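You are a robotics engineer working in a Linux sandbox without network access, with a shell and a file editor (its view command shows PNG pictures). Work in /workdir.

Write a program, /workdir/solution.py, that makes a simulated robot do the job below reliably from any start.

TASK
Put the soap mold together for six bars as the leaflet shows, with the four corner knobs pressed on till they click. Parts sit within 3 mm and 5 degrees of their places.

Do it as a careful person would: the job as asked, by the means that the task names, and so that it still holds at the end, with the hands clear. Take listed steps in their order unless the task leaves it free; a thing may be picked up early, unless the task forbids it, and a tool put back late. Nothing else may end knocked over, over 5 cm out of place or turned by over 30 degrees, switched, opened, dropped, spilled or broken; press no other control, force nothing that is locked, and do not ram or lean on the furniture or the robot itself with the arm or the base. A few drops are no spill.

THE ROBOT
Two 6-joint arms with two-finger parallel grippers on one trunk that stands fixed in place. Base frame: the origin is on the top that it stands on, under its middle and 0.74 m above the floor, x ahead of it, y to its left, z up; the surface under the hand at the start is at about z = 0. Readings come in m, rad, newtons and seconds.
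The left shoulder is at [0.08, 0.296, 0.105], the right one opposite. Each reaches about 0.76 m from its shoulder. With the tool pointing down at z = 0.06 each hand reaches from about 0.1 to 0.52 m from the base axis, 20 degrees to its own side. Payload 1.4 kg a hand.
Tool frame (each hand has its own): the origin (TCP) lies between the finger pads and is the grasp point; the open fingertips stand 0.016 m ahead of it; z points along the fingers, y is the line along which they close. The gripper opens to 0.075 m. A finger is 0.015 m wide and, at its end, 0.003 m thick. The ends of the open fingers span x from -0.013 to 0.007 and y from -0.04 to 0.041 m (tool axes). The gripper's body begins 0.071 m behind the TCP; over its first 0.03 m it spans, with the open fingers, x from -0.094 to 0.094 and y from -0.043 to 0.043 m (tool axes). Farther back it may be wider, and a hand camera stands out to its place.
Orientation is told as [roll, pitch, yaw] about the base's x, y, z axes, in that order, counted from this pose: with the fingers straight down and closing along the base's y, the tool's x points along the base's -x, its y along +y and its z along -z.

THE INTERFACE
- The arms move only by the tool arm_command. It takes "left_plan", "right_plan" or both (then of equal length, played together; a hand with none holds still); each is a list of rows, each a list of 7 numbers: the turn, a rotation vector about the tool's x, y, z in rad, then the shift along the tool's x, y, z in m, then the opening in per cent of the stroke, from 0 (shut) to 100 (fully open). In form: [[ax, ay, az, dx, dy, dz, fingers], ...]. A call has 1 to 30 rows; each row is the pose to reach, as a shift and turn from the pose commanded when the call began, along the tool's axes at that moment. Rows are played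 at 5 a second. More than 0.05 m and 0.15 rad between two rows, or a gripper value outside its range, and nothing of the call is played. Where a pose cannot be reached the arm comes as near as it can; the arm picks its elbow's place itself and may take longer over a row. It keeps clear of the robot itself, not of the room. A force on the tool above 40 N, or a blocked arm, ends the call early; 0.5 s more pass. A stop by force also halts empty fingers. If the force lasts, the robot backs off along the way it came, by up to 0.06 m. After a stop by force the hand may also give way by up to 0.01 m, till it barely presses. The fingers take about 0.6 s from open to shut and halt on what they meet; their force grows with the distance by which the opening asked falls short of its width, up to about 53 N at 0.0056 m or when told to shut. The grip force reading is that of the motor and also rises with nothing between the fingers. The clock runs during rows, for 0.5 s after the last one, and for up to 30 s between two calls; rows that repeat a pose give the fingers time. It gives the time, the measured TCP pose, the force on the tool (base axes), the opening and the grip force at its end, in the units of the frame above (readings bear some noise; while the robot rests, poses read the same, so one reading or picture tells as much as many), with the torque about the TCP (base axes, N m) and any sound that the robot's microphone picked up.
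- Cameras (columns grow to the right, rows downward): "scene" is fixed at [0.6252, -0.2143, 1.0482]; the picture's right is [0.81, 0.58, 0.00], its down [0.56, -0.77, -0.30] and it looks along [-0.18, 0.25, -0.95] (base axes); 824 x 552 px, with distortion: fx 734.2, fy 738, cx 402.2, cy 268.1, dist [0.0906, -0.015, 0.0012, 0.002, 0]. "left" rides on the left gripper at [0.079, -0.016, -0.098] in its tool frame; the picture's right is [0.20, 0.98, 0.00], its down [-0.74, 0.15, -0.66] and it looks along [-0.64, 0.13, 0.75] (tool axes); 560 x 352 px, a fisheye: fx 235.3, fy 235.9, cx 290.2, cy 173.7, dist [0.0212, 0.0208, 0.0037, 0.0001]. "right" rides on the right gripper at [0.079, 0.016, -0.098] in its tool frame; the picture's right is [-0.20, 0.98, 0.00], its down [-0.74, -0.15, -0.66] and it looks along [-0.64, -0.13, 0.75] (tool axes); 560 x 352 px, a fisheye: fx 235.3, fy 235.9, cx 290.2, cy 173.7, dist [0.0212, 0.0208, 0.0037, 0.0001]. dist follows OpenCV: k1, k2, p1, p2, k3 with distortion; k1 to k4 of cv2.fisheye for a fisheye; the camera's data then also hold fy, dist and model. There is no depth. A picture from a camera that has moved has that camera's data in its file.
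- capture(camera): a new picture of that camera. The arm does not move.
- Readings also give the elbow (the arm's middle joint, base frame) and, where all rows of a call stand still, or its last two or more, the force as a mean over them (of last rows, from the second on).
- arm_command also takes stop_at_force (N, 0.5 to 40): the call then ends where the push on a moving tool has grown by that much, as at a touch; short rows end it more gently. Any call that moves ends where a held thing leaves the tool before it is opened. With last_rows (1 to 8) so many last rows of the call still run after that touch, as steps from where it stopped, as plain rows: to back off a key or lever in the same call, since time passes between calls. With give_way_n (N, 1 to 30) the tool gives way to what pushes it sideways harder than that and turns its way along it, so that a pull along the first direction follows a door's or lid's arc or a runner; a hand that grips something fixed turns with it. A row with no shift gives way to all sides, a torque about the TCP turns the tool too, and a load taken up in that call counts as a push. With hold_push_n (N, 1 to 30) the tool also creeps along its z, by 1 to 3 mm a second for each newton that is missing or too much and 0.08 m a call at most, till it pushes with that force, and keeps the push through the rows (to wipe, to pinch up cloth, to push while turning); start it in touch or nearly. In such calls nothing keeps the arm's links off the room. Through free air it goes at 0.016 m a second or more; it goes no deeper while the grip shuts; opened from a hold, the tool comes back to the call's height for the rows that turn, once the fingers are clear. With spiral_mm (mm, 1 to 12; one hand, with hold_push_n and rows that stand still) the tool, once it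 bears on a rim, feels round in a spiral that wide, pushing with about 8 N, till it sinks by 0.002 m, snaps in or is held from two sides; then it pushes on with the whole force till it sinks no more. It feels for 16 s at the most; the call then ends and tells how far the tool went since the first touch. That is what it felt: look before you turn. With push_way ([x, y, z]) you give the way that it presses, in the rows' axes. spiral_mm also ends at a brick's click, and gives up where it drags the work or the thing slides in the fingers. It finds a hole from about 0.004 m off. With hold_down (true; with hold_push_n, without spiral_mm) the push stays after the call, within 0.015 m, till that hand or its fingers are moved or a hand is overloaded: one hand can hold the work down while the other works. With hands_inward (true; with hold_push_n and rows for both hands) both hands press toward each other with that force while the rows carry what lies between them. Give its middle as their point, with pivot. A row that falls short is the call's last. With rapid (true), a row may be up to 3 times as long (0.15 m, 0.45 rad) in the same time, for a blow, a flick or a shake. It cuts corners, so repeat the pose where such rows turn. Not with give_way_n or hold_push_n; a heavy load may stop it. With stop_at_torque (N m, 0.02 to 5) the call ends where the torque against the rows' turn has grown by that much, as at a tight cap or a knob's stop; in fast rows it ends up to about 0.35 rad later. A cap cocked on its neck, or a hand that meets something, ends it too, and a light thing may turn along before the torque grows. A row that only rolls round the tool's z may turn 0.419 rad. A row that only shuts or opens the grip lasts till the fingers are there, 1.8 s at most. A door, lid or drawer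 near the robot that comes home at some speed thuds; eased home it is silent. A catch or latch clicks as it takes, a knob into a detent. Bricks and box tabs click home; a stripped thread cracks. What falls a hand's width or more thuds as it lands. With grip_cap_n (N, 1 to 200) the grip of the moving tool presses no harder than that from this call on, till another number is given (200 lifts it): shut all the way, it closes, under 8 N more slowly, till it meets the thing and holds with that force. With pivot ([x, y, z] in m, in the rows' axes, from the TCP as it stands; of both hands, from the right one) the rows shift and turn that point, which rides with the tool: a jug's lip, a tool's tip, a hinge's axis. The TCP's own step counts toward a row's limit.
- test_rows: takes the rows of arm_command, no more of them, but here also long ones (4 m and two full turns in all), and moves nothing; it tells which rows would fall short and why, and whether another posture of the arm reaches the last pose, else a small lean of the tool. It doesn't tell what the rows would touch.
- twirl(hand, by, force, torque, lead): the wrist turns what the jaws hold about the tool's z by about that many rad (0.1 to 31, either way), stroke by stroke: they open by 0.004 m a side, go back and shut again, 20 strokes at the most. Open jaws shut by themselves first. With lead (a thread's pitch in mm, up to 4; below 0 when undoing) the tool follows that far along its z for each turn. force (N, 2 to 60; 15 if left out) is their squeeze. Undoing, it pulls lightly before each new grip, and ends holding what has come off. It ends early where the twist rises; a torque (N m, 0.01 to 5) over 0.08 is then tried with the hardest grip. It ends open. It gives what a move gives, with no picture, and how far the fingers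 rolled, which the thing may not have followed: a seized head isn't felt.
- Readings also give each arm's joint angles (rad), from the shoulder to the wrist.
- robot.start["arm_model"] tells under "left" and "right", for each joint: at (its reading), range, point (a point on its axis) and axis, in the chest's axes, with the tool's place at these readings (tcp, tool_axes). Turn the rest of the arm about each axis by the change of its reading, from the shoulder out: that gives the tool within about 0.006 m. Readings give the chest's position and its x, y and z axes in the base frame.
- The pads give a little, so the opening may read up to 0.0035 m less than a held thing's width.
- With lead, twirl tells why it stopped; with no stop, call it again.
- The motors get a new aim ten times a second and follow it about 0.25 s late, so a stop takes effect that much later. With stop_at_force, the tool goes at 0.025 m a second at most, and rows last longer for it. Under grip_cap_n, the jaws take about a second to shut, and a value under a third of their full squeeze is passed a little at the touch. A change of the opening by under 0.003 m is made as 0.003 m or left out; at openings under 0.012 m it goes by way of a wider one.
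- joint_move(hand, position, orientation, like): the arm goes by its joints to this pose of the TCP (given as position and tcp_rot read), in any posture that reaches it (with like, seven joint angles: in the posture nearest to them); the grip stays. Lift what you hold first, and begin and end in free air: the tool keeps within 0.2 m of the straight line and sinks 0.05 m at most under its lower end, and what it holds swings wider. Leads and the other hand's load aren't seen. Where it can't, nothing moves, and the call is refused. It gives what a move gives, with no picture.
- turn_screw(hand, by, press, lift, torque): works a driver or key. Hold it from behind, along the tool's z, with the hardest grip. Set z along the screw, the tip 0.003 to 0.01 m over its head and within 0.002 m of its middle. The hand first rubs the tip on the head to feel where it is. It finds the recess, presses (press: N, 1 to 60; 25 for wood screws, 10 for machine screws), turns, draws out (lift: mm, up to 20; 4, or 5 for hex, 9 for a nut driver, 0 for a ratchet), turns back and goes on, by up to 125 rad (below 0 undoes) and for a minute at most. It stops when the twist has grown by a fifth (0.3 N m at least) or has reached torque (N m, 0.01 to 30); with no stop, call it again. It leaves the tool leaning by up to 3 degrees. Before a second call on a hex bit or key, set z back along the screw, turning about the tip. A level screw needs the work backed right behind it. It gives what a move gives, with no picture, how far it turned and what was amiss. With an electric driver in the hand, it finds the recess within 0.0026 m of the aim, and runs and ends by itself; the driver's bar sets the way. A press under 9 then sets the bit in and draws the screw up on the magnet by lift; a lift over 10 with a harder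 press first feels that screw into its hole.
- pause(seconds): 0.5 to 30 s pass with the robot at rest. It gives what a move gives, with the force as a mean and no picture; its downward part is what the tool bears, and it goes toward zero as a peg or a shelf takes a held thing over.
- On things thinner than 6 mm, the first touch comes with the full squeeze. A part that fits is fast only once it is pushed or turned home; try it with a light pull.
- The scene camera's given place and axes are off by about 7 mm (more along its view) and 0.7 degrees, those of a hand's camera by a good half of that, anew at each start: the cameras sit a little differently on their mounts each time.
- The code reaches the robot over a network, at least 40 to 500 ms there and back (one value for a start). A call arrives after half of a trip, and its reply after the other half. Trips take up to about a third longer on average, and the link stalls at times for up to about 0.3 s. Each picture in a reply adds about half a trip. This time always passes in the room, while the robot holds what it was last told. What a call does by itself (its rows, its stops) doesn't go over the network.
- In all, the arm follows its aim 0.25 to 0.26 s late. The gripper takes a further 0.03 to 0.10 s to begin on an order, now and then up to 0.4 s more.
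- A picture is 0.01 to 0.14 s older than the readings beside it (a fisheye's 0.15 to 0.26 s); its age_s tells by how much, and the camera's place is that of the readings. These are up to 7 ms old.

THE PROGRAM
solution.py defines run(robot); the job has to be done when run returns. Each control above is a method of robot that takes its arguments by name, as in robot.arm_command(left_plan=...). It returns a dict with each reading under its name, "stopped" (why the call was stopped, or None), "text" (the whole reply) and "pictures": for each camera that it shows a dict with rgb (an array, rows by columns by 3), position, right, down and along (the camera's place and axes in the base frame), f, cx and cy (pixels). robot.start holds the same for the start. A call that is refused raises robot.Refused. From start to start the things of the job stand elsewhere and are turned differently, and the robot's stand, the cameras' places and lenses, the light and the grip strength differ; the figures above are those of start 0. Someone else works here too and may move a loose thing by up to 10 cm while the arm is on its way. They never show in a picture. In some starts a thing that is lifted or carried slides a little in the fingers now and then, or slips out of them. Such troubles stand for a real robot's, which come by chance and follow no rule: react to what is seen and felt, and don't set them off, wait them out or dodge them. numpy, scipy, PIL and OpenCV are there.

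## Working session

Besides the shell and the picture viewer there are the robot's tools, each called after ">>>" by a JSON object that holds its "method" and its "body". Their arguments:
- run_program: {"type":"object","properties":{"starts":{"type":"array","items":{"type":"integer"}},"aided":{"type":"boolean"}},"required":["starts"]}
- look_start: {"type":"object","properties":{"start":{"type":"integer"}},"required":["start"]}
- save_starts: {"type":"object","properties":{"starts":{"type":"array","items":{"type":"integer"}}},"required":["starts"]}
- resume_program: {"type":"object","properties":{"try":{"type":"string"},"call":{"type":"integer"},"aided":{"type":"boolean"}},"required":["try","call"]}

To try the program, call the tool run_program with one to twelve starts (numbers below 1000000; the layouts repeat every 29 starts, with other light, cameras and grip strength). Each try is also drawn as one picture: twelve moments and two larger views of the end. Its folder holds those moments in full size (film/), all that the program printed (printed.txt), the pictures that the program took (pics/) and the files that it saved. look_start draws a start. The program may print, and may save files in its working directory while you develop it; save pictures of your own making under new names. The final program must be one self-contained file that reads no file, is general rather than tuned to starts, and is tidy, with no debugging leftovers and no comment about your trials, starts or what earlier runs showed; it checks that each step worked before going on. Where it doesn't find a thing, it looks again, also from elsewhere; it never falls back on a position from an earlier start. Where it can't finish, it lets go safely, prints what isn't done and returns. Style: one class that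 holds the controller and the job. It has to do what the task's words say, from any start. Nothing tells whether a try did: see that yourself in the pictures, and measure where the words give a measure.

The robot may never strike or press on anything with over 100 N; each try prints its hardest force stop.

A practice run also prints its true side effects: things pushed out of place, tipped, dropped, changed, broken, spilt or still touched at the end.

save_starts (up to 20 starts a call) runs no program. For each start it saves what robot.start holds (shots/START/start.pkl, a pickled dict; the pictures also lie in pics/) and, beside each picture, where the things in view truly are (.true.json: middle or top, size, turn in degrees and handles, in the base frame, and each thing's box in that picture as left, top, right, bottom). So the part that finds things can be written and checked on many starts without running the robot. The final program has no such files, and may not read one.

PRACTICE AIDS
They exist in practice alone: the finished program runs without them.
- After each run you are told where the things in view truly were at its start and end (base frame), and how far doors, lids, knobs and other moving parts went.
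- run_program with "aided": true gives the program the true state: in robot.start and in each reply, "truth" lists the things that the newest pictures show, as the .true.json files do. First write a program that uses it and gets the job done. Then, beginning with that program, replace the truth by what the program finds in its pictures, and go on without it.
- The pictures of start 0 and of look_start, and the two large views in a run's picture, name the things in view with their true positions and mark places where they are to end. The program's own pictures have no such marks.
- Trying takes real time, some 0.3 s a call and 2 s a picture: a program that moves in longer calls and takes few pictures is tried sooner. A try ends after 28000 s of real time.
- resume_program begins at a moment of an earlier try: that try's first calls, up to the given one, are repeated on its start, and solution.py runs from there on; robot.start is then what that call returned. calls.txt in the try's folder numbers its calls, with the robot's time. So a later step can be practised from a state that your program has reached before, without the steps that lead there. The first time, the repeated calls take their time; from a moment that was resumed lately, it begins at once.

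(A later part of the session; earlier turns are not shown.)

```bash
cd /workdir; cat src/c_move.py
```

```text
    def family(self, name):
        return [name] + [part for part in self.on(name) if self.frames[part].shape is not KNOB]

    def in_sight(self, picture, groups):
        return [name for group in groups for name in self.family(group) if len(self.outline(picture, name)[0]) >= 25]

    def look(self, hand, target, wide=False):
        """Takes a picture with a hand's camera and matches a thing, its neighbours and what the hand holds."""
        def named(groups):
            return list(dict.fromkeys([target] + self.in_sight(picture, self.on(hand) + groups)))

        picture, group = self.snap(hand), self.frames[target].parent or target
        names = named([group, 'base', *STANDS] if wide else [group])
        held = [name for name in names if self.frames[name].parent == hand]
        for name in names:
            self.doubt(name, IN_HAND if name in held else CREEP)
        fit = self.match(picture, names)
        if fit.quality[target] < GOOD_FIT:
            self.doubt(group, spread(FLAT + (4,), (12, 12, 0)))
            self.fade(self.plays[hand], 2 * PLAY, 0.5)
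            names = named([group, 'base', *STANDS])
            fit = self.match(picture, names)
        for name in held:
            cov = self.cov.copy()
            self.doubt(name, SLIPPED)
            slipped = self.match(picture, names)
            if slipped.score > fit.score + 2: log('     slip gain', round(slipped.score - fit.score, 1))
            if slipped.score > fit.score + 4:
                fit = slipped
            else:
                self.cov = cov
        for name in [target] + held:
            if fit.quality[name] < GOOD_FIT:
                raise RuntimeError(f'the {name} is not where it was expected')
        self.learn(picture, names, fit)
        return picture

    def survey(self):
        """Parks both arms and finds the things again in the scene picture."""
        for hand in SIDE:
            self.park(hand)
        picture = self.snap('scene')
        for name in SHAPES:
            self.refind(picture, name)
        self.spot_knobs(picture)

    def refind(self, picture, name):
        if name in self.frames:
            self.doubt(name, spread(FLAT + (1,), (3, 3, 0)))
            for part in self.on(name) if name in STANDS else ():
                self.doubt(part, spread((0.5, 0, 0), (4, 0, 0)))
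            fit = self.match(picture, self.family(name))
            if fit.quality[name] > 0.65:
                self.learn(picture, self.family(name), fit)
                return
        if not self.find(picture, name):
            raise RuntimeError(f'the {name} cannot be found')

    # ------------------------------------------------------------ keeping clear

    def ease(self, hand, poses):
        """How far an arm is from its limits, and from postures that it was not let into, at some true tool poses."""
        joints = joints_for(hand, poses) - self.bias(hand)
        return np.min([slack(joints)] + [2 * abs(joints - barred).max(-1) - 0.4 for barred in self.barred[hand]], 0)

    def room_at(self, points, ignore=()):
        """Distance from points to the nearest thing or fixed part of the robot, as far as it is under 5 cm."""
        columns = [(0, 0, 0.05, 0, 1), (0, 0, 0.065, 0.6, 0.35)] + [(*root_of(hand)[:2], 0.05, 0, 0.15) for hand in SIDE]
        room = np.min([np.maximum(norm(points[..., :2] - [x, y], axis=-1) - radius, abs(points[..., Z] - z) - half)
                       for x, y, radius, z, half in columns], 0)
        for name in self.things():
            if name not in ignore:
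                boxes, local = self.frames[name].shape.boxes, carry(inv(self.pose(name)), points)
                gaps = distance_to(np.array([[boxes[:, 0].min(0), boxes[:, 1].max(0)]]), local)
                gaps[gaps < 0.1] = distance_to(boxes, local[gaps < 0.1])
                room = np.minimum(room, gaps)
        return room

    def clearance(self, hand, joints, gap=None, ignore=()):
        """How far an arm and its load are from everything else at each of some true joint angles."""
        middles, radii = arm_balls(hand, joints, self.gap(hand) if gap is None else gap)
        tool = arm_frames(hand, joints)[..., 6, :, :]
        for name in set(self.on(hand)) - set(ignore):
            boxes = self.frames[name].shape.boxes
            (x0, y0, z0), (x1, y1, z1) = boxes[:, 0].min(0), boxes[:, 1].max(0)
            hull = np.array(list(product(np.linspace(x0, x1, 9), (y0, y1), (z0, z1))))
            middles = np.concatenate([middles, carry(tool @ self.pose(name, hand), hull)], -2)
            radii = np.r_[radii, np.zeros(len(hull))]
        other = 'left' if hand == 'right' else 'right'
        others, other_radii = arm_balls(other, self.joints[other] + self.bias(other), self.gap(other))
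        apart = (norm(middles[..., None, :] - others, axis=-1) - other_radii).min(-1) - 0.04
        room = np.min([self.room_at(middles, [*ignore, *self.on(hand)]), apart, middles[..., Z], SHELF - middles[..., Z]], 0)
        if 'leaflet' in self.frames:
            room = np.minimum(room, 0.12 - carry(inv(self.pose('leaflet')), middles)[..., Y])
        return (room - radii).min(-1)

    def route(self, hand, start, end):
        """A way through joint space that keeps clear, directly or over ever bolder random via points."""
        def dense(corners):
            legs = [np.linspace(a, b, int(abs((b - a) * [2, 2, 1.5, 1, 1, 1]).max() / 0.06) + 2)
                    for a, b in zip(corners, corners[1:])]
            return np.concatenate([legs[0]] + [leg[1:] for leg in legs[1:]])

        def is_clear(way, margin):
            places = arm_frames(hand, way)[:, 6, :3, 3]
            from_ends = norm(places[:, None] - places[[0, -1]], axis=2)
            needed = np.minimum(margin, (at_ends - 2 * MM + 0.1 * from_ends).min(1))
            return slack(way - self.bias(hand)).min() > least_slack and (self.clearance(hand, way) > needed).all()

        def lifted(joints, bold):
            pose = arm_frames(hand, joints)[6]
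            inward = (root_of(hand) - pose[:3, 3]) * [1, 1, 0] * self.random.uniform(0, 0.3)
            pose = shift(*inward + [0, 0, self.random.uniform(0.01, 0.04 + 0.15 * bold)]) @ pose
            return joints_for(hand, pose) + np.eye(6)[0] * self.random.normal(0, 0.5 * bold)

        ends = np.array([start, end])
        at_ends, least_slack = self.clearance(hand, ends), min(0.05, slack(ends - self.bias(hand)).min() - 0.01)
        for bold in np.linspace(0, 1, 600):
            vias = [lifted(start, bold), lifted(end, bold)]
            vias.insert(1, np.mean(vias, 0) + bold * self.random.normal([0, -0.3, 0, 0, 0, 0], 0.3))
            way = dense([start] + [via for via in vias if bold and self.random.random() < 0.6] + [end])
            margin = 0.025 - 0.015 * bold
            if is_clear(np.r_[way[:-1:5], way[-1:]], margin) and is_clear(way, margin):
                return way
        raise RuntimeError(f'the {hand} arm finds no clear way')

    # ------------------------------------------------------------ moving

    def note(self, reply):
        self.reading = reply
        self.heard += ' '.join(line for line in reply['text'].splitlines() if line.startswith('heard'))
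        self.joints = {hand: joints_for(hand, self.read_pose(hand)) for hand in SIDE}

    def send(self, hand, poses, **options):
        """Commands tool poses, one a row, in the robot's own uncorrected terms."""
        for first in range(0, len(poses), 30):
            part = poses[first:first + 30]
            rows = np.c_[to_vector(inv(self.command[hand]) @ part), np.full(len(part), self.opening[hand])]
            self.note(self.robot.arm_command(**{hand + '_plan': rows.tolist()}, **options))
            self.command[hand] = part[-1]
            if 'would meet' in self.reading['text']:
                self.barred[hand].append(joints_for(hand, poses[-1]))
            if self.reading['stopped'] or any(words in self.reading['text'] for words in ('would meet', 'out of reach')):
                self.command[hand], self.trim[hand] = self.read_pose(hand), np.zeros(6)
                self.adrift.add(hand)
                raise RuntimeError(f"the {hand} arm was stopped: {self.reading['stopped'] or 'it cannot go there'}")

    def synchronise(self, hand):
        """In free air, makes the commanded pose a known one, with the elbow well bent the usual way."""
        joints = self.joints[hand] + max(0.8 - self.joints[hand][2], 0) * np.array([0, -0.6, 1, -0.5, 0, 0])
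        joints = np.clip(joints, LOWEST + 0.02, HIGHEST - 0.02)
        pose, (q1, q2, q3, q4, q5, q6), side = arm_frames(hand, joints)[6], joints.tolist(), -SIDE[hand]
        self.note(self.robot.joint_move(
            hand=hand, position=pose[:3, 3].tolist(), like=[side * q1, q2, 0, q3, q4, side * q5 + np.pi / 2, side * q6],
            orientation=Rotation.from_matrix((pose @ DOWN)[:3, :3]).as_euler('xyz').tolist()))
        self.command[hand] = pose
        self.adrift.discard(hand)

    def aim(self, hand, poses):
        """The joint readings at which the tool truly has these poses."""
        return joints_for(hand, poses @ inv(from_vector(self.state[self.frames[hand].slot]))) - self.bias(hand)

    def follow(self, hand, joints, step=0.03, rest=1):
        """Commands a way of joint readings in rows of about the given length, then rests for some rows."""
        poses = np.r_[self.command[hand][None], arm_frames(hand, np.clip(joints, LOWEST, HIGHEST))[:, 6]]
        rows = []
        for start, end in zip(poses, poses[1:]):
            move = to_vector(inv(start) @ end)
            count = int(max(norm(move[:3]) / 4, norm(move[3:])) / step) + 1
            rows.extend(between(start, end, np.arange(1, count + 1) / count))
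        self.send(hand, np.array(rows + rows[-1:] * rest))

    def travel_to_joints(self, hand, end):
        if hand in self.adrift:
            self.synchronise(hand)
        way = self.route(hand, self.joints[hand] + self.bias(hand), end)
        self.trim[hand] = np.zeros(6)
        self.follow(hand, np.r_[way[2:-1:2], way[-1:]] - self.bias(hand), rest=2)

    def travel(self, hand, goal):
        """Brings a tool to a true pose by a clear way, with the other arm out of the way."""
        self.park('left' if hand == 'right' else 'right')
        end = self.aim(hand, goal) + self.bias(hand)
        if self.ease(hand, goal) < 0 or self.clearance(hand, end, self.opening[hand] * OPEN / 100) < -2 * MM:
            raise RuntimeError(f'the {hand} hand cannot reach its goal')
        self.travel_to_joints(hand, end)
        if norm((self.pose(hand) - goal)[:3, 3]) > 0.02:
            self.adrift.add(hand)
            raise RuntimeError(f'the {hand} hand has not arrived')

    def park(self, hand):
        if abs(self.joints[hand] - self.homes[hand]).max() > 0.1:
            self.travel_to_joints(hand, self.homes[hand] + self.bias(hand))

    def glide(self, hand, goal, step=0.008):
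        """Moves a tool straight to a true pose."""
        self.follow(hand, self.aim(hand, goal[None]) + self.trim[hand], step)

    def steer(self, hand, goal):
        """Glides to a true pose and learns what the joints' friction takes away. Returns the distance left."""
        self.glide(hand, goal)
        self.trim[hand] = np.clip(self.trim[hand] + 0.8 * (self.aim(hand, goal) - self.joints[hand]), -0.02, 0.02)
        return norm((self.pose(hand) - goal)[:3, 3])

    def relax(self, hand):
        """Commands the pose that the hand has, so that it stops pushing."""
        self.trim[hand] = np.zeros(6)
        self.follow(hand, self.joints[hand][None], 0.008)

    def rise(self, hand, height, step=0.012):
        """Moves a tool straight up, and back towards the shoulder as far as its reach demands."""
        pose = self.pose(hand)
        inward = (root_of(hand) - pose[:3, 3]) * [1, 1, 0]
        goals = shift(*(np.outer(np.linspace(0, 0.2, 21), inward) + [0, 0, height]).T) @ pose
        self.glide(hand, goals[np.argmax(self.ease(hand, goals) > min(0.05, self.ease(hand, pose)))], step)

    def set_gap(self, hand, gap):
        self.opening[hand] = 100 * gap / OPEN
        self.send(hand, np.tile(self.command[hand], (4, 1, 1)))

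    def prepare(self):
        """Calibrates the hand cameras by the open fingers and folds both arms up, away from the table."""
        for hand in SIDE:
            self.opening[hand], self.trim[hand] = 100, np.zeros(6)
            self.homes[hand] = np.array([self.joints[hand][0], -0.55, 1.4, 1.35, 0, 0])
            self.synchronise(hand)
            self.follow(hand, np.linspace(self.joints[hand], self.homes[hand], 10)[1:])
            self.add(hand + ' fingers', hand, EYE, spread(0, 0.1), finger_shape(hand))
            self.learn(self.snap(hand), [hand + ' fingers'])
```

```bash
cd /workdir; sed -n 1,330p src/d_job.py
```

```text
    # ------------------------------------------------------------ planning

    def waiting(self, kind):
        """The parts of a kind that are not in the mold yet."""
        return [name for name in self.things() if name.startswith(kind) and self.frames[name].parent != 'base']

    def free_seats(self, kind):
        taken = [self.frames[name].rest[:3, 3] for name in self.on('base') if name.startswith(kind)]
        return [seat for seat in SEATS[kind] if all(norm(seat[:3, 3] - place) > 0.01 for place in taken)]

    def ranked(self, options):
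        """Options, which begin with their merit, from the best on. After setbacks chance has a growing say."""
        whims = 0.03 * self.setbacks * self.random.random(len(options))
        return [options[index] for index in np.argsort(-whims - [option[0] for option in options])]

    def hover_ease(self, hand, tools, height=HOVER):
        return np.minimum(self.ease(hand, tools), self.ease(hand, shift(z=height) @ tools))

    def plate_ease(self, hand, kind, poses):
        """How easily a hand holds a plate at, and hovering over, some poses: by pose, end and tilt."""
        return self.hover_ease(hand, poses[..., None, None, :, :] @ plate_grips(kind)) - 0.1 * abs(TILTS - 35 * DEG)

    def facing(self):
        """The long board's frame turned so that its x points to the nearer shoulder, and that side's hand."""
        board = self.pose('long board')
        hand = min(SIDE, key=lambda hand: norm(root_of(hand) - board[:3, 3]))
        return max(board @ HALF_TURNS, key=lambda pose: pose[:3, X] @ (root_of(hand) - pose[:3, 3])), hand

    def pull_needed(self):
        """The least shift and turn of the long board after which a hand takes its plates easily, and that hand."""
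        def fetching(moves, steepest):
            return np.min([self.plate_ease(hand, part[:-2], moves @ self.pose(part))[..., TILTS < steepest].max((-1, -2))
                           for part in parts], 0)

        (board, hand), parts = self.facing(), self.on('long board')
        if not parts or fetching(EYE, 51 * DEG) > (COMFORT if self.board_home is None else 0.06):
            return EYE, hand
        length, heading, turn = mesh(np.arange(0.03, 0.22, 0.015), np.arange(-24, 25, 8) * DEG, np.arange(-5, 6) * 3 * DEG).T
        moves = board @ planar(length * np.cos(heading), length * np.sin(heading), turn) @ inv(board)
        room = self.room_at(carry(moves @ board, rim_of('long board')), ['long board', *parts, *self.family('base')])
        merit = np.minimum(fetching(moves, 46 * DEG), 0.25) + 8 * np.minimum(room.min(1), 0.018)
        return moves[(merit - 0.5 * length - 0.01 * abs(heading) - 0.04 * abs(turn)).argmax()], hand

    def workability(self, bases, pull):
        """How easily the hardest of the remaining steps is done, for some poses of the base."""
        eases = []
        for kind in PLATES:
            parts = [(pull if self.frames[name].parent == 'long board' else EYE) @ self.pose(name)
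                     for name in self.waiting(kind) if self.frames[name].parent in STANDS]
            fetch = {hand: self.plate_ease(hand, kind, np.array(parts)).max(1).min(0) if parts else 1 for hand in SIDE}
            eases += [np.max([np.minimum(self.plate_ease(hand, kind, bases @ seat), fetch[hand]) for hand in SIDE],
                             (0, 2, 3)) for seat in self.free_seats(kind)]
        for hand in SIDE:
            for part in set(self.on(hand)) - set(KNOBS):
                seats = np.concatenate([seat @ HALF_TURNS for seat in self.free_seats(part[:-2])])
                eases.append(self.hover_ease(hand, bases[:, None] @ seats @ inv(self.pose(part, hand))).max(1))
        for seat in self.free_seats('knob'):
            tops = (bases @ seat)[:, :3, 3] + [0, 0, 0.03]
            eases.append(np.max([self.ease(hand, pinching(tops, heading_to(hand, tops), 25 * DEG)) for hand in SIDE], 0))
        return np.min(eases, 0)

    def base_room(self, bases):
        """How far the base is from other things and from the table's sides."""
        rim = carry(bases, rim_of('base'))
        return np.minimum(self.room_at(rim, ['base'] + self.on('base')), 0.355 - abs(rim[..., Y])).min(-1)

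    def fetch_room(self, bases, pull):
        """How far the base is from where the long board is to go, and from the hand that takes its plates there."""
        rim = carry(inv(pull @ self.facing()[0]) @ bases, rim_of('base'))
        return distance_to(FETCH_ZONE, rim).min(-1) + (not self.on('long board'))

    def base_is_handy(self, pull):
        """Whether the base can stay where it is. The demands fall with each tow, and once the work has begun."""
        base = self.pose('base')[None]
        demand = 0.06 if self.on('base') else max(COMFORT - 0.03 * (self.tows + 1), 0.06)
        return self.workability(base, pull)[0] > demand and self.fetch_room(base, pull)[0] > (pull is not EYE) * 0.015 - 0.01

    def handles(self):
        """Where the base can be towed by: a point on it, the tool's headings there and the width to grip."""
        walls = [self.frames[name].rest for name in self.on('base') if 'wall' in name]
        if walls:
            return [(wall[:3, 3] + [0, 0, 0.042], yaw_of(wall @ HALF_TURNS), 6 * MM) for wall in walls]
        return [((post - 2 * MM * np.sign(post)) * [1, 1, 0] + [0, 0, 0.057], HEADINGS[::6], 24 * MM) for post in POSTS]

    def plan_tow(self, pull):
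        """The tow that brings the base nearest to a good place: hand, grip, its width, the way and its likely end."""
        base = self.pose('base')
        places = mesh(np.arange(0.24, 0.6, 0.02), np.arange(-0.26, 0.3, 0.02), np.arange(0, 180, 10) * DEG)
        places = places[piecewise(lambda some: self.fetch_room(planar(*some.T), pull), places) > 0.025]
        places = places[piecewise(lambda some: self.base_room(planar(*some.T)), places) > 0.025]
        merit = piecewise(lambda some: self.workability(planar(*some.T), pull), places)
        places = places[merit >= min(merit.max() - 0.03, COMFORT + 0.03)]
        moves = mesh(np.arange(-0.3, 0.31, 0.025), np.arange(-0.3, 0.31, 0.025), (-1, 0, 1))
        moves = moves[(norm(moves[:, :2], axis=1) > 0.02) & (norm(moves[:, :2], axis=1) < 0.31)]

        def miss(ends):
            off = np.hypot(norm(ends[:, None, :2, 3] - places[:, :2], axis=2),
                           0.25 * wrap(yaw_of(ends)[:, None] - places[:, 2], np.pi))
            return np.sort(off, 1)[:, :6].mean(1)

        def crowding(point, moves):
            return sum(np.maximum(0.015 - self.base_room(towed(base, point, moves, swing)), 0).max(1)
                       for swing in (0.8, 1.15, 1.5))

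        options = []
        for handle in self.handles():
            ways = towed(base, handle[0], moves)
            costs = piecewise(miss, ways[:, -1]) + 0.05 * norm(moves[:, :2], axis=1) + 0.01 * abs(moves[:, 2])
            some = np.argsort(costs)[:400]
            costs = costs[some] + 2 * piecewise(lambda few: crowding(handle[0], few), moves[some], 100)
            options += [(-cost, handle, way, twist) for cost, way, twist in zip(costs, ways[some], moves[some, 2])]
        for _, handle, way, twist in sorted(options, key=lambda option: -option[0]):
            about = shift(*handle[0])
            leads = way @ about @ spin(Z, twist * np.minimum(np.arange(1, len(way) + 1) * 10, 22) * DEG) @ inv(about)
            hand, grip = self.tow_grip(handle, leads)
            if hand:
                return hand, grip, handle[2], leads, way[-1]
        raise RuntimeError('there is no way to bring the base within reach')

    def tow_grip(self, handle, way):
        """A free hand and a grip on a handle with which it can follow the base along a way."""
        base, (point, headings, width) = self.pose('base'), handle
        grips = shift(*point) @ pointing(*mesh(headings, np.arange(0, 51, 5) * DEG).T)
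        poses = np.r_[(shift(z=0.05) @ base)[None], base[None], way[1::3], shift(z=0.03) @ way[-1:]]
        options = [(min(ease, 0.3) - 0.2 * grip[Z, X] ** 2, hand, grip) for hand in SIDE if not self.on(hand)
                   for ease, grip in zip(self.ease(hand, poses[:, None] @ grips).min(0), grips) if ease > 0.1]
        for _, hand, grip in self.ranked(options):
            joints = joints_for(hand, poses @ grip)
            if (self.clearance(hand, joints[:2], width + SPARE).min() > 0.006
                    and self.clearance(hand, joints, width, self.family('base')).min() > 0.015):
                return hand, grip
        return None, None

    def plan_plate(self, kind):
        """The hand, the plate of a kind and the grip with which one gets into the mold most easily."""
        options, grips = [], plate_grips(kind)
        for hand, part, seat in product(SIDE, self.waiting(kind), self.free_seats(kind)):
            fetch = self.plate_ease(hand, kind, self.pose(part))
            place = self.plate_ease(hand, kind, self.pose('base') @ seat)
            for end, way, tilt in product(range(2), range(2), range(len(TILTS))):
                ease = min(fetch[end, tilt], place[way, tilt])
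                if ease > 0:
                    options.append((min(ease, 0.3) - 0.15 * abs(TILTS[tilt] - 35 * DEG), hand, part, grips[end, tilt],
                                    self.pose('base') @ seat @ grips[way, tilt]))
        for _, hand, part, grip, last in self.ranked(options):
            tools = np.array([self.pose(part) @ grip, last])
            if self.clearance(hand, joints_for(hand, tools), 0.02, [part]).min() > 2 * MM:
                return hand, part, grip
        raise RuntimeError(f'no hand reaches both a {kind} and its place')

    def choose_seat(self, hand, part):
        """The seat, turned the right way, into which the held part goes most easily, or None."""
        options = []
        for seat in self.free_seats(part[:-2]):
            for turned in seat @ (spin(Z, HEADINGS) if part in KNOBS else HALF_TURNS):
                tool = self.holding_at(hand, part, turned)
                joints, ease = joints_for(hand, tool), self.hover_ease(hand, tool, 0.04 if part in KNOBS else HOVER)
                room = self.clearance(hand, joints, max(self.gap(hand), 0.02), [part]) if ease > 0.01 else -1
                if room > 0:
                    options.append((ease + 20 * min(room, 0.004) - 0.1 * (part in KNOBS) * abs(joints[5]), turned))
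        return self.ranked(options)[0][1] if options else None

    # ------------------------------------------------------------ making room to work

    def reach_for(self, hand, name, grip, gap, height):
        """Opens the fingers and brings them down to a grip on a thing, looking from above and from close by."""
        self.opening[hand] = 100 * gap / OPEN
        self.travel(hand, shift(z=height) @ self.pose(name) @ grip)
        self.look(hand, name, wide=True)
        self.steer(hand, shift(z=0.55 * height) @ self.pose(name) @ grip)
        self.look(hand, name)
        self.steer(hand, shift(z=0.006) @ self.pose(name) @ grip)
        for _ in range(3):
            miss = self.steer(hand, self.pose(name) @ grip)
            if miss < 1.5 * MM:
                break
        log('     reach miss', ((self.pose(hand) - self.pose(name) @ grip)[:3, 3] / MM).round(1))
        if miss > (4 if name in KNOBS else 6) * MM:
            raise RuntimeError(f'the {hand} hand does not get at the {name}')

    def close_on(self, hand, name, width):
        self.set_gap(hand, 0)
        if not self.holds(hand, width):
            raise RuntimeError(f'the {hand} hand has not got hold of the {name}')

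    def holds(self, hand, width):
        return max(width - 3.5 * MM, 1.5 * MM) < self.gap(hand) < width + 3 * MM

    def tow_base(self, pull):
        """Tows the base towards a place where the remaining steps are within easy reach."""
        hand, grip, width, way, end = self.plan_tow(pull)
        self.reach_for(hand, 'base', grip, width + SPARE, 0.05)
        self.close_on(hand, 'base', width)
        tools = shift(z=0.004) @ way @ grip
        move = (tools[-1] - tools[0])[:3, 3]
        log('   tow plan', end[:2, 3], round(yaw_of(end) / DEG), 'from', self.pose('base')[:2, 3], round(yaw_of(self.pose('base')) / DEG))
        self.tows += 1
        self.follow(hand, self.aim(hand, np.r_[tools, shift(*move / norm(move) * 0.028) @ tools[-1:]]), 0.012, 3)
        self.relax(hand)
        self.set_gap(hand, width + SPARE)
        self.add('base', None, end, spread(FLAT + (8,), (15, 15, 0.2)))
        self.rise(hand, 0.05)

    def pull_board(self, hand, pull):
        """Draws the long board within reach by the near end of one of its plates."""
        options = []
        for part, turn, tilt in product(self.on('long board'), HALF_TURNS, np.arange(30, 58, 3) * DEG):
            grip = turn @ shift(0.014 - self.frames[part].shape.half, 0, 0.042) @ pointing(0, tilt)
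            tool = self.pose(part) @ grip
            ease = min(self.ease(hand, tool), self.ease(hand, shift(z=0.035) @ tool) + 0.03, 0.15)
            options.append((ease - 0.2 * tilt, part, grip))
        _, part, grip = self.ranked(options)[0]
        self.board_home = self.pose('long board') if self.board_home is None else self.board_home
        self.take(hand, part, grip, 0.04, 0.035)
        try:
            self.drag(hand, part, pull @ self.pose('long board'))
            self.glide(hand, self.pose('long board') @ self.in_clips(part) @ inv(self.pose(part, hand)))
            self.relax(hand)
            self.set_gap(hand, 0.03)
        finally:
            self.add(part, 'long board', self.in_clips(part), 2 * IN_CLIPS)
            self.add('long board', None, level(self.pose('long board')), spread(FLAT + (2,), (4, 4, 0.2)))
        self.rise(hand, 0.05)

    def in_clips(self, part):
        """The upright pose of a long plate on its board, as far along its clips as it has slid."""
        return shift(self.pose(part, 'long board')[X, 3]) @ STANDS['long board'][int(part[-1])][1]

    def drag(self, hand, part, goal):
        """Leans the held plate till it jams in its clips and draws the board to a goal with it, a stretch a look."""
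        lean, lead = LEAN, np.zeros(3)
        log('   pull', goal[:2, 3], round(yaw_of(goal) / DEG), 'from', self.pose('long board')[:2, 3], round(yaw_of(self.pose('long board')) / DEG))
        for stretch in range(10):
            board, stand, start = level(self.pose('long board')), self.in_clips(part), self.pose(part)[:3, 3]
            left = norm(((goal - board) @ stand)[:2, 3])
            if left < 0.008 or abs(stand[X, 3]) > 0.035:
                return
            turn = np.clip(2 * wrap(yaw_of(goal) - yaw_of(board)), -8 * DEG, 8 * DEG)
            step = ((goal - board) @ stand)[:3, 3] * min(1, 0.035 / left)
            leant = shift(*lead) @ board @ stand @ spin(Z, turn) @ spin(X, lean * np.sign(stand[Y, 3]))
            tools = shift(*np.outer([1] if stretch else [0, 1], step).T) @ leant @ inv(self.pose(part, hand))
            self.follow(hand, self.aim(hand, tools) + windup(hand, self.joints[hand], start, [0, 0, -3.5]), 0.008, 2)
            moved = (self.pose(part)[:3, 3] - start) * [1, 1, 0]
            self.add('long board', None, level(self.pose(part)) @ inv(level(stand)), spread((0.7, 0.3, 2), (8, 3, 0.5)))
            self.look(hand, 'long board')
            lead = np.clip(lead + 0.6 * (step - moved), -0.025, 0.025)
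            now = self.pose(part, 'long board')
            log('     drag', round(lean / DEG, 1), (moved / MM).round(0), (lead / MM).round(0), (to_vector(inv(stand) @ now) / spread(1, 1)).round(1), 'x', round(now[X, 3] / MM), (to_vector(self.pose('long board')) / spread(1, 1)).round(1), self.reading[hand + '_force'])
            if now[Z, 3] > BOARD_TOP + 5 * MM:
                lean -= 1.5 * DEG
            elif abs(now[X, 3] - stand[X, 3]) > 6 * MM:
                lean += 2 * DEG

    def board_strayed(self):
        if self.board_home is None:
            return False
        error = self.pose('long board') - self.board_home
        return bool(norm(error[:2, 3]) > 0.035 or norm(error[:2, X]) > 15 * DEG)

    def push_board(self):
        """Pushes the long board back to its place with the tips of the open fingers."""
        board = self.pose('long board')
        move = (self.board_home - board)[:3, 3] * [1, 1, 0]
        turn = max(HALF_TURNS, key=lambda turn: (board @ turn)[:3, X] @ move)
        options = []
        for hand, short, first, last in product(SIDE, (0, 0.008, 0.016, 0.024), PRESS_TILTS, TILTS[:5]):
            end = shift(*-short * move / norm(move)) @ self.board_home
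            way = between(board, end, np.linspace(0, 1, 7)) @ turn @ shift(-0.115, 0, 4 * MM)
            way = np.r_[way[:1] @ shift(-0.018), way[1:], way[-1:] @ shift(0.004)]
            tools = way @ pointing(0, np.linspace(first, last, len(way))) @ shift(-4 * MM, 0, -16 * MM)
            room = self.clearance(hand, joints_for(hand, shift(z=0.003) @ tools), OPEN, ['long board']).min()
            ease = min(self.ease(hand, tools).min(), self.ease(hand, shift(z=0.04) @ tools[0]), 0.15)
            options.append((ease + 20 * min(room, 0.002) - 0.1 * (first + last) - 3 * short, hand, tools, end))
        merit, hand, tools, end = self.ranked(options)[0]
        log('   push', move, round(merit, 2), hand, np.arccos(-tools[[0, -1], 2, 2]) / DEG, self.ease(hand, tools).min(), (end - self.board_home)[:2, 3])
        self.opening[hand] = 100
        self.travel(hand, shift(z=0.04) @ tools[0])
        self.look(hand, 'long board')
        tools = self.pose('long board') @ inv(board) @ tools
        self.steer(hand, shift(z=0.01) @ tools[0])
        self.steer(hand, tools[0])
        self.follow(hand, self.aim(hand, tools[1:]) + self.trim[hand], 0.012)
        self.glide(hand, shift(*-0.02 * move / norm(move)) @ self.pose(hand))
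        self.add('long board', None, end, spread(FLAT + (4,), (15, 10, 0.2)))
        self.rise(hand, 0.05)

    # ------------------------------------------------------------ taking and placing

    def take(self, hand, part, grip, gap, height=0.055):
        """Grips a part; from then on it rides with the hand, squared up between the pads."""
        self.reach_for(hand, part, grip, gap, height)
        error = to_vector(self.pose(part, hand) @ grip)
        self.close_on(hand, part, self.frames[part].shape.thickness)
        self.add(part, hand, from_vector(error * [0, 1, 0, 1, 0, 1]) @ inv(grip), GRIPPED)

    def holding_at(self, hand, part, pose):
        """The tool poses that put the held part at some poses on the base."""
        return self.pose('base') @ pose @ inv(self.pose(part, hand))

    def offset(self, part, seat):
        """How a part is turned and shifted against its seat."""
        return to_vector(inv(seat) @ self.pose(part, 'base'))

    def line_up(self, hand, part, seat, height):
        """Brings a held part down to a height over its seat in steps, each making up for what the last one missed."""
        for above, look in ((11, False), (7, True), (3.5, False), (0, False)):
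            self.steer(hand, self.holding_at(hand, part, seat @ shift(z=height + above * MM)))
            if look:
                self.look(hand, 'base')
        log('   aligned', (self.offset(part, seat) / spread(1, 1)).round(1))

    def sway(self, hand, part, seat, size):
        """Rubs a held part about over its seat under a light, straight push."""
        height, rows = self.offset(part, seat)[5], np.arange(1, 31)[:, None]
        waves = np.sin(2 * np.pi * rows / [11, 9, 13, 15, 6.5, 4] + self.random.uniform(0, 6, 6))
        waves *= spread((0.3, 0.4, 0.4), (2, 2, 0.7)) * size * np.sqrt(abs(np.sin(np.pi * rows / len(rows))))
        joints = self.aim(hand, self.holding_at(hand, part, seat @ shift(z=height) @ from_vector(waves)))
        self.follow(hand, joints + windup(hand, self.joints[hand], self.pose(part)[:3, 3], [0, 0, -2.5]))
        self.look(hand, 'base')

    def lower(self, hand, part, seat, low):
        """Lets a held part down towards its seat, swaying it ever wider where it hangs. Tells whether it got low."""
        stuck = 0
        while stuck < 4 and self.offset(part, seat)[5] > low + 0.7 * MM * stuck:
            height = self.offset(part, seat)[5]
            if stuck:
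                self.sway(hand, part, seat, stuck + 0.3)
            else:
                self.glide(hand, self.holding_at(hand, part, seat @ shift(z=max(height - 0.01, low - 0.004))), 0.003)
```

```bash
cd /workdir; sed -n 331,640p src/d_job.py; cat src/e_tail.py; cat dev/hook.py
```

```text
            log('   down', stuck, (self.offset(part, seat) / spread(1, 1)).round(1))
            stuck = 0 if height - self.offset(part, seat)[5] > 2.5 * MM else stuck + 1
        return stuck < 4

    def let_go(self, hand, part, seat, gap):
        """Leaves the held part in its seat and checks it."""
        self.set_gap(hand, gap)
        self.unchecked = hand, part, self.pose(hand, part), gap
        self.add(part, 'base', seat, spread((1, 1, 0.5), (0.6, 0.6, 3)))
        self.rise(hand, 0.05)
        self.check()

    def check(self):
        """Looks whether the part that was put in last is home. A plate that stands high is taken out again."""
        hand, part, grip, gap = self.unchecked
        if norm(self.pose(hand, part)[:3, 3]) > 0.15:
            self.travel(hand, shift(z=0.05) @ self.pose(part) @ grip)
        self.look(hand, part)
        self.unchecked, error = None, self.offset(part, self.frames[part].rest)
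        log('   end', part, (error / spread(1, 1)).round(1))
        if part not in KNOBS and error[5] + abs(error[Y]) * self.frames[part].shape.half > 3.5 * MM:
            self.take(hand, part, grip, gap)
            self.rise(hand, HOVER, 0.005)

    def deliver(self, hand, part):
        """Puts the held part where it belongs."""
        seat = self.choose_seat(hand, part)
        if part in KNOBS:
            upright = seat is not None and -0.05 < -self.holding_at(hand, part, seat)[Z, X] < 0.7
            return self.put_on(hand, part, seat) if upright else self.lay_down(hand, part)
        if seat is None:
            raise RuntimeError(f'the {hand} hand cannot reach a place for the {part}')
        self.insert(hand, part, seat)

    # ------------------------------------------------------------ the plates

    def fit_plate(self, kind):
        hand, part, grip = self.plan_plate(kind)
        board = self.frames[part].parent
        self.take(hand, part, grip, 0.034)
        self.relax(hand)
        self.doubt(board, spread(FLAT + (1,), (2, 2, 0)))
        self.rise(hand, 0.025, 0.005)
        self.rise(hand, HOVER - 0.02)
        self.deliver(hand, part)

    def insert(self, hand, part, seat):
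        self.travel(hand, self.holding_at(hand, part, seat @ shift(z=HOVER)))
        self.look(hand, 'base')
        height = 0.054
        for _ in range(4):
            self.line_up(hand, part, seat, height)
            if self.lower(hand, part, seat, 1.5 * MM) or self.offset(part, seat)[5] < 8 * MM:
                break
            height = self.offset(part, seat)[5] + 8 * MM
        else:
            raise RuntimeError(f'the {part} does not go in')
        self.relax(hand)
        self.let_go(hand, part, seat, 0.02)

    # ------------------------------------------------------------ the knobs

    def knob_grips(self, hand, name, tilts):
        """Clear and easy tool poses at a loose knob: their ease, their tilts and the poses."""
        pose = self.pose(name)
        axis = pose[:3, Z] * np.sign(pose[Z, Z] + 1e-9)
        flat, lean = axis[Z] > 0.98, norm(axis[:2])
        headings, tilts = mesh(HEADINGS if flat else np.arctan2(axis[Y], axis[X]) + np.array([0, np.pi]), tilts).T
        tools = pinching(pose[:3, 3] + 6 * MM * lean * axis[Z] * axis, headings, tilts, (3 + 4 * lean ** 2) * MM)
        ways = shift(z=np.array([0, 0.025, 0.05]))[:, None] @ tools
        ease = self.ease(hand, ways).min(0)
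        some = np.flatnonzero(ease > 0.05)
        room = self.clearance(hand, joints_for(hand, ways[:, some]), KNOB_GAP, [name]).min(0, initial=1)
        ease, some = (np.minimum(ease[some], 0.3) + 15 * np.minimum(room - 0.004, 0))[room > 0], some[room > 0]
        return ease, tilts[some], tools[some]

    def pressing(self, hand):
        """For each tilt, how well a hand presses a knob onto the free post where that is easiest."""
        places = np.array([(self.pose('base') @ seat)[:3, 3] for seat in self.free_seats('knob')])
        ease = self.hover_ease(hand, pinching(places, heading_to(hand, places), PRESS_TILTS[:, None]), 0.04)
        return np.minimum(ease.max(1), 0.25) - 0.3 * abs(PRESS_TILTS - 15 * DEG)

    def plan_knob(self, name):
        """The best way to take a knob that lies flat straight to a post: merit, hand and the tool's pose."""
        options = []
        for hand in SIDE if self.pose(name)[Z, Z] > 0.98 else ():
            merits = self.pressing(hand)
            for ease, tilt, tool in zip(*self.knob_grips(hand, name, PRESS_TILTS)):
                merit = min(ease, merits[abs(PRESS_TILTS - tilt).argmin()]) - 0.01 * abs(joints_for(hand, tool)[5])
                options += [(merit, hand, tool)] * int(merit > 0.03)
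        return self.ranked(options)[0] if options else (0, None, None)

    def laying_spots(self, name):
        """Free places on the boards from where a knob is easy to bring to a post."""
        grid = mesh(np.arange(-0.08, 0.081, 0.02), np.arange(-0.09, 0.091, 0.03), [0.024])
        spots = np.concatenate([carry(self.pose(board), grid) for board in STANDS])
        spots = spots[self.room_at(spots + [0, 0, 0.026], [name]) > 0.0395]
        fetch = np.max([np.minimum(self.ease(hand, pinching(spots, heading_to(hand, spots), PRESS_TILTS[:, None])),
                                   self.pressing(hand)[:, None]).max(0) for hand in SIDE], 0)
        return spots[fetch > fetch.max() - 0.03]

    def layings(self, hand, held, spots):
        """Tool poses that set a knob, held in some pose, down on one of the spots as flat as may be, with merits."""
        downs = pointing(*mesh(HEADINGS, KNOB_TILTS).T)
        knobs = downs @ held
        lean = np.arccos(np.clip(knobs[:, Z, Z], -1, 1))
        lift = BOARD_TOP + knob_height(lean) + MM - knobs[:, Z, 3]
        some = np.flatnonzero(lean < lean.min() + 25 * DEG)
        spot = spots[self.random.integers(len(spots), size=len(some))]
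        tools = shift(spot[:, X], spot[:, Y], lift[some]) @ downs[some]
        ease = self.hover_ease(hand, tools, 0.04)
        merits = np.minimum(ease, 0.2) - 0.3 * np.maximum(lean[some] - 10 * DEG, 0)
        return list(zip(merits[ease > 0.03], tools[ease > 0.03]))

    def can_lay(self, hand, name, tool):
        return self.clearance(hand, joints_for(hand, shift(z=3 * MM) @ tool), KNOB_GAP, [name]) > 0

    def plan_relay(self, name):
        """The hand and the tool's pose with which a knob is best taken to be laid flat where it is easy to fetch."""
        spots = self.laying_spots(name)
        options = [(merit + min(ease - 0.2, 0), hand, tool, end) for hand in SIDE
                   for ease, _, tool in zip(*self.knob_grips(hand, name, KNOB_TILTS))
                   for merit, end in self.layings(hand, inv(tool) @ self.pose(name), spots)]
        for _, hand, tool, end in self.ranked(options):
            if self.can_lay(hand, name, end):
                return hand, tool
        raise RuntimeError(f'no hand gets at the {name}')

    def inspect(self, name):
        """Looks at a loose knob from close by, with the hand that is likely to take it."""
        _, hand, tool = self.plan_knob(name)
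        views = [(1, hand, shift(z=0.05) @ tool)] if hand else []
        for hand in SIDE:
            tools = pinching(self.pose(name)[:3, 3] + [0, 0, 0.06], *mesh(HEADINGS, PRESS_TILTS).T)
            joints = joints_for(hand, tools)
            merits = np.minimum(self.ease(hand, tools), 10 * self.clearance(hand, joints, KNOB_GAP).clip(-1, 0.025))
            views += [(merit - 0.02 * abs(turn), hand, tool) for merit, turn, tool in zip(merits, joints[:, 5], tools)]
        _, hand, tool = self.ranked(views)[0]
        self.opening[hand] = 100 * KNOB_GAP / OPEN
        self.travel(hand, tool)
        picture = self.snap(hand)
        self.learn(picture, self.in_sight(picture, ['base', *STANDS]))
        if not self.make_out(picture, name):
            raise RuntimeError(f'the {name} is not where it was expected')
        self.tell_faces(picture, name)

    def tell_faces(self, picture, name):
        """Turns a knob's frame over if the picture shows that its hole is on the other side. Tells whether it did."""
        eye = self.pose(picture.camera, name)[:3, 3]
        wrong = abs(eye[Z]) > 0.4 * norm(eye) and self.hole_shows(picture, name) != (eye[Z] < 0)
        if wrong:
            self.add(name, None, self.pose(name) @ spin(Y, np.pi), spread((3, 3, 0), 2))
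        return wrong

    def fit_knob(self):
        """Takes the handiest knob: straight to a post if it can be, else to a better place."""
        if not self.waiting('knob'):
            self.mirages.clear()
            raise RuntimeError('no loose knob is in sight')
        name = max(self.waiting('knob'), key=lambda name: self.plan_knob(name)[0])
        self.inspect(name)
        merit, hand, tool = self.plan_knob(name)
        log('   knob plan', name, round(merit, 2), hand, self.pose(name)[:3, 3], self.pose(name)[:3, 2])
        if hand:
            self.take(hand, name, inv(self.pose(name)) @ tool, KNOB_GAP)
            self.rise(hand, 0.04)
            return self.deliver(hand, name)
        for _ in range(2):
            hand, tool = self.plan_relay(name)
            self.travel(hand, shift(z=0.04) @ tool)
            if not self.tell_faces(self.look(hand, name, wide=True), name):
                self.take(hand, name, inv(self.pose(name)) @ tool, KNOB_GAP)
                self.rise(hand, 0.04)
                return self.lay_down(hand, name)
        raise RuntimeError(f'it is not clear which way round the {name} lies')

    def lay_down(self, hand, name):
        """Sets the held knob down, as flat as may be, where it is easy to fetch."""
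        spots = self.laying_spots(name)
        options = [option for _ in range(5) for option in self.layings(hand, self.pose(name, hand), spots)]
        end = next((tool for _, tool in self.ranked(options) if self.can_lay(hand, name, tool)), None)
        if end is None:
            raise RuntimeError(f'there is no place to lay the {name} down')
        self.travel(hand, shift(z=0.04) @ end)
        self.steer(hand, shift(z=0.01) @ end)
        self.glide(hand, end)
        self.set_gap(hand, KNOB_GAP)
        self.add(name, None, self.pose(name), spread(5, 3))
        self.rise(hand, 0.04)

    def put_on(self, hand, name, seat):
        """Sets the held knob on its pin and presses it home."""
        self.travel(hand, self.holding_at(hand, name, seat @ shift(z=0.035)))
        self.look(hand, 'base')
        self.heard = ''
        for _ in range(3):
            self.line_up(hand, name, seat, 0.0135)
            if self.lower(hand, name, seat, 5 * MM) and self.press(hand, name, seat):
                break
        else:
            self.rise(hand, 0.04)
            self.lay_down(hand, name)
            raise RuntimeError(f'the {name} does not go onto its pin')
        self.let_go(hand, name, seat, KNOB_GAP)

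    def clicked(self):
        return 'snap' in self.heard or 'click' in self.heard

    def press(self, hand, name, seat):
        """Presses a held knob down its pin ever harder. Tells whether it has clicked."""
        joints, force = self.aim(hand, self.holding_at(hand, name, seat)), 0
        newton = windup(hand, joints, self.pose(name)[:3, 3], [0, 0, -1])
        while force < 36 and not self.clicked():
            self.follow(hand, joints + np.outer(force + np.linspace(0, 4, 4)[1:], newton))
            force += 4
        log('   pressed', force, self.clicked(), (self.offset(name, seat) / spread(1, 1)).round(1), self.reading[hand + '_force'])
        self.follow(hand, joints + np.outer(np.linspace(force, 0, 8)[1:], newton))
        return self.clicked()

    # ------------------------------------------------------------ the job

    def left_to_do(self):
        return [kind for kind in SEATS for _ in self.free_seats(kind)]

    def advance(self):
        """Does the step that the state of the job calls for. Tells whether there was one."""
        kinds, (pull, puller) = self.left_to_do(), self.pull_needed()
        loads = [(hand, part) for hand in SIDE for part in self.on(hand)]
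        if self.unchecked:
            self.check()
        elif kinds and not self.base_is_handy(pull):
            self.tow_base(pull)
        elif loads:
            self.deliver(*loads[0])
        elif pull is not EYE:
            self.pull_board(puller, pull)
        elif kinds and kinds[0] in PLATES:
            self.fit_plate(kinds[0])
        elif self.board_strayed():
            self.push_board()
        elif kinds:
            self.fit_knob()
        else:
            return False
        return True

    def withdraw(self, hand):
        """After a mishap: keeps a part that is still held, lets go of anything else and lifts the hand."""
        for part in self.on(hand):
            if not self.holds(hand, self.frames[part].shape.thickness):
                self.add(part, None, self.pose(part), spread(10, 30))
                if part[:-2] in PLATES: raise KeyError('plate lost')
        if abs(self.joints[hand] - self.homes[hand]).max() > 0.1:
            self.relax(hand)
            if not self.on(hand):
                self.set_gap(hand, min(self.gap(hand) + 0.014, OPEN))
            self.rise(hand, max(0.15 - self.pose(hand)[Z, 3], 0))

    def set_aside(self, hand, part):
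        """Sets a held part down on a free spot of the table."""
        spots = planar(*mesh(np.arange(0.2, 0.56, 0.04), np.arange(-0.28, 0.3, 0.04), HEADINGS[::2]).T)
        tools = spots @ shift(z=MM + KNOB_HALF * (part in KNOBS)) @ inv(self.pose(part, hand))
        for tool in tools[np.argsort(-self.hover_ease(hand, tools, 0.04))[:300]]:
            if self.clearance(hand, joints_for(hand, shift(z=0.01) @ tool), KNOB_GAP) > 0.008:
                self.travel(hand, shift(z=0.04) @ tool)
                self.glide(hand, tool)
                self.set_gap(hand, KNOB_GAP)
                self.add(part, None, self.pose(part), spread(3, 3))
                return self.rise(hand, 0.06)

    def give_up(self, reason):
        """Empties and parks the hands, and tells what is not done."""
        undone = self.left_to_do() + ['the long board is not back in its place'] * self.board_strayed()
        for hand in SIDE:
            try:
                self.withdraw(hand)
                for part in self.on(hand):
                    self.set_aside(hand, part)
                self.park(hand)
            except (RuntimeError, self.robot.Refused) as error:
                undone.append(str(error))
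        print(f"Gave up, as {reason or 'nothing brings the job on'}. Not done: {', '.join(undone)}.")

    def run(self):
        self.prepare()
        least, steps, mishap = np.inf, 0, None
        while self.setbacks < 8 and steps < 16:
            try:
                for hand in SIDE if mishap else ():
                    self.withdraw(hand)
                mishap = None
                self.survey()
                if not self.advance():
                    return print('The mold is put together.')
            except (RuntimeError, self.robot.Refused) as error:
                mishap = error
                self.setbacks += 1
                log('!! mishap', error)
                self.mishap_hook()
            steps += 1
            if 'base' in self.frames and len(self.left_to_do()) < least:
                least, steps, self.setbacks = len(self.left_to_do()), 0, 0
        self.give_up(mishap)


def run(robot):
    MoldAssembler(robot).run()


# ======== development hooks ========
import time as _time, traceback as _tb, pickle as _pk
np.set_printoptions(precision=3, suppress=True, linewidth=170)
cv2.setNumThreads(1)
_LOG = open('log.txt', 'w')
TRUTH = open('truth.txt', 'w')
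TRACE = open('trace.txt', 'w')
def log(*a):
    print(*a, file=_LOG, flush=True)
def _overlay(m, pic, names, s=2):
    im = cv2.resize(np.uint8(pic.rgb[:, :, ::-1]), None, fx=s, fy=s, interpolation=cv2.INTER_CUBIC)
    for k, n in enumerate(names):
        p, st = m.outline(pic, n)
        if len(p):
            for u in m.imaged(pic, n, p, st).pixels:
                cv2.circle(im, (int((u[0] + .5) * s), int((u[1] + .5) * s)), 1,
                           [(0, 0, 255), (255, 0, 0), (0, 255, 255), (255, 0, 255)][k % 4], -1)
    return im
class _Rob:
    def __init__(s, r):
        s.r, s.start, s.Refused, s.n, s.truth = r, r.start, r.Refused, 0, r.start.get('truth')
    def __getattr__(s, k):
        f = getattr(s.r, k)
        def g(**kw):
            rep = f(**kw)
            s.n += 1
            if 'truth' in rep and k == 'capture':
                s.truth = rep['truth']
                T = s.truth['things'] if isinstance(s.truth, dict) else s.truth
                print(s.n, kw['camera'], ' | '.join(f"{t['name']} {t.get('centre')} {t.get('yaw')} {t.get('tilt')}" for t in T), file=TRUTH, flush=True)
            if k == 'arm_command' and TRACE: print(s.n, round(rep['clock'], 1), *[x for h in SIDE if h + '_plan' in kw for x in (h, rep[h + '_position'], rep[h + '_tcp_rot'], rep[h + '_force'], rep[h + '_finger_gap'])], file=TRACE, flush=True)
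            extra = [l for l in rep.get('text', '').split('\n') if any(w in l.lower() for w in ('sound', 'heard', 'click', 'thud', 'microph', 'short', 'slip'))]
            if extra or rep.get('stopped'): log(f'   #{s.n} {k}', rep.get('stopped'), extra)
            return rep
        return g
_Base = MoldAssembler
class MoldAssembler(_Base):
    count = 0
    def __init__(self, robot):
        _Base.__init__(self, _Rob(robot))
    def snap(self, camera):
        pic = _Base.snap(self, camera)
        pic.n = self.robot.n
        return pic
    def dump(self, tag):
        d = {k: v for k, v in self.__dict__.items() if k not in ('robot',)}
        d['frames'] = {k: Data(slot=f.slot, parent=f.parent, rest=f.rest, shape=next((('P', a) for a, b in PLATES.items() if b is f.shape), None) or next((('S', a) for a, b in SHAPES.items() if b is f.shape), None) or (('K', 0) if f.shape is KNOB else None)) for k, f in self.frames.items()}
        _pk.dump(d, open(f'state_{tag}.pkl', 'wb'))
    def match(self, picture, names):
        if getattr(picture, 'dumped', 0) == 0 and DUMP:
            picture.dumped = 1
            self.dump(f'{picture.n:03d}')
            _pk.dump((picture.camera, picture.lens, names), open(f'pic_{picture.n:03d}.pkl', 'wb'))
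        return _Base.match(self, picture, names)
    def learn(self, picture, names, fit=None):
        fit = fit or self.match(picture, names)
        good = _Base.learn(self, picture, names, fit)
        log(f'  #{picture.n} t={self.reading["clock"]:.0f} {picture.camera}:', ' '.join(f'{n.replace(" ", "_")}={fit.quality[n]:.2f}/{fit.counts[n]}' for n in names if fit.counts[n] > 7))
        cv2.imwrite(f'o{picture.n:03d}.jpg', _overlay(self, picture, names))
        return good
    def mishap_hook(self):
        log(''.join(_tb.format_exc().split('\n')[-8:-2:3]))
        for c in ('scene', 'left', 'right'):
            if c == 'scene' or abs(self.joints[c] - self.homes[c]).max() > 0.1:
                p = self.snap(c)
                cv2.imwrite(f'm{p.n:03d}_{c}.jpg', _overlay(self, p, self.things()))
        self.mishaps = getattr(self, 'mishaps', 0) + 1
        if self.mishaps > MAX_MISHAPS: raise KeyError('too many mishaps')
    def look(self, hand, *needed, **kw):
        try:
            return _Base.look(self, hand, *needed, **kw)
        except RuntimeError:
            log('  look failed', needed)
            raise
def _traced(name):
    f = getattr(_Base, name)
    def g(self, *a, **k):
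        t = _time.process_time()
        log(f'> {name} #{self.robot.n} t={self.reading["clock"]:.0f}', [x for x in a if isinstance(x, (str, int, float))])
        r = f(self, *a, **k)
        if name == 'survey':
            log('   at', ' | '.join(f'{n} {self.pose(n)[:2, 3]} {yaw_of(self.pose(n)) / DEG:.0f}' for n in list(SHAPES)[:3]), 'knobs', len(self.waiting('knob')))
        return r
    setattr(MoldAssembler, name, g)
for _n in ('survey', 'tow_base', 'pull_board', 'fit_plate', 'insert', 'reach_for', 'fit_knob', 'push_board', 'put_on', 'lay_down', 'withdraw', 'inspect'):
    if hasattr(_Base, _n): _traced(_n)
DUMP = True
MAX_MISHAPS = 5
def run(robot):
    m = MoldAssembler(robot)
    try:
        m.run()
    except Exception:
        log(_tb.format_exc())
        print(_tb.format_exc().split('\n')[-2])
        for c in ('scene', 'left', 'right'):
            p = m.snap(c)
            cv2.imwrite(f'fail_{c}.jpg', _overlay(m, p, m.things()))
    import resource; log('rss', resource.getrusage(0).ru_maxrss // 1024, 'calls', m.robot.n, 'clock', m.reading['clock'], 'cpu', _time.process_time())
def resumed(robot, run, n):
    """the assembler as it stood at picture call n of an earlier run"""
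    m = MoldAssembler.__new__(MoldAssembler)
    m.__dict__.update(_pk.load(open(f'/workdir/runs/{run}/state_{n:03d}.pkl', 'rb')))
    for f in m.frames.values():
        f.shape = None if f.shape is None else {'P': PLATES, 'S': SHAPES, 'K': {0: KNOB}}[f.shape[0]][f.shape[1]]
    m.robot = _Rob(robot)
    m.robot.n = n
    return m
def true_of(m, word):
    T = m.robot.truth['things'] if isinstance(m.robot.truth, dict) else m.robot.truth
    return [(t['name'], t.get('centre'), t.get('yaw'), t.get('tilt')) for t in T if word in t['name']]
```

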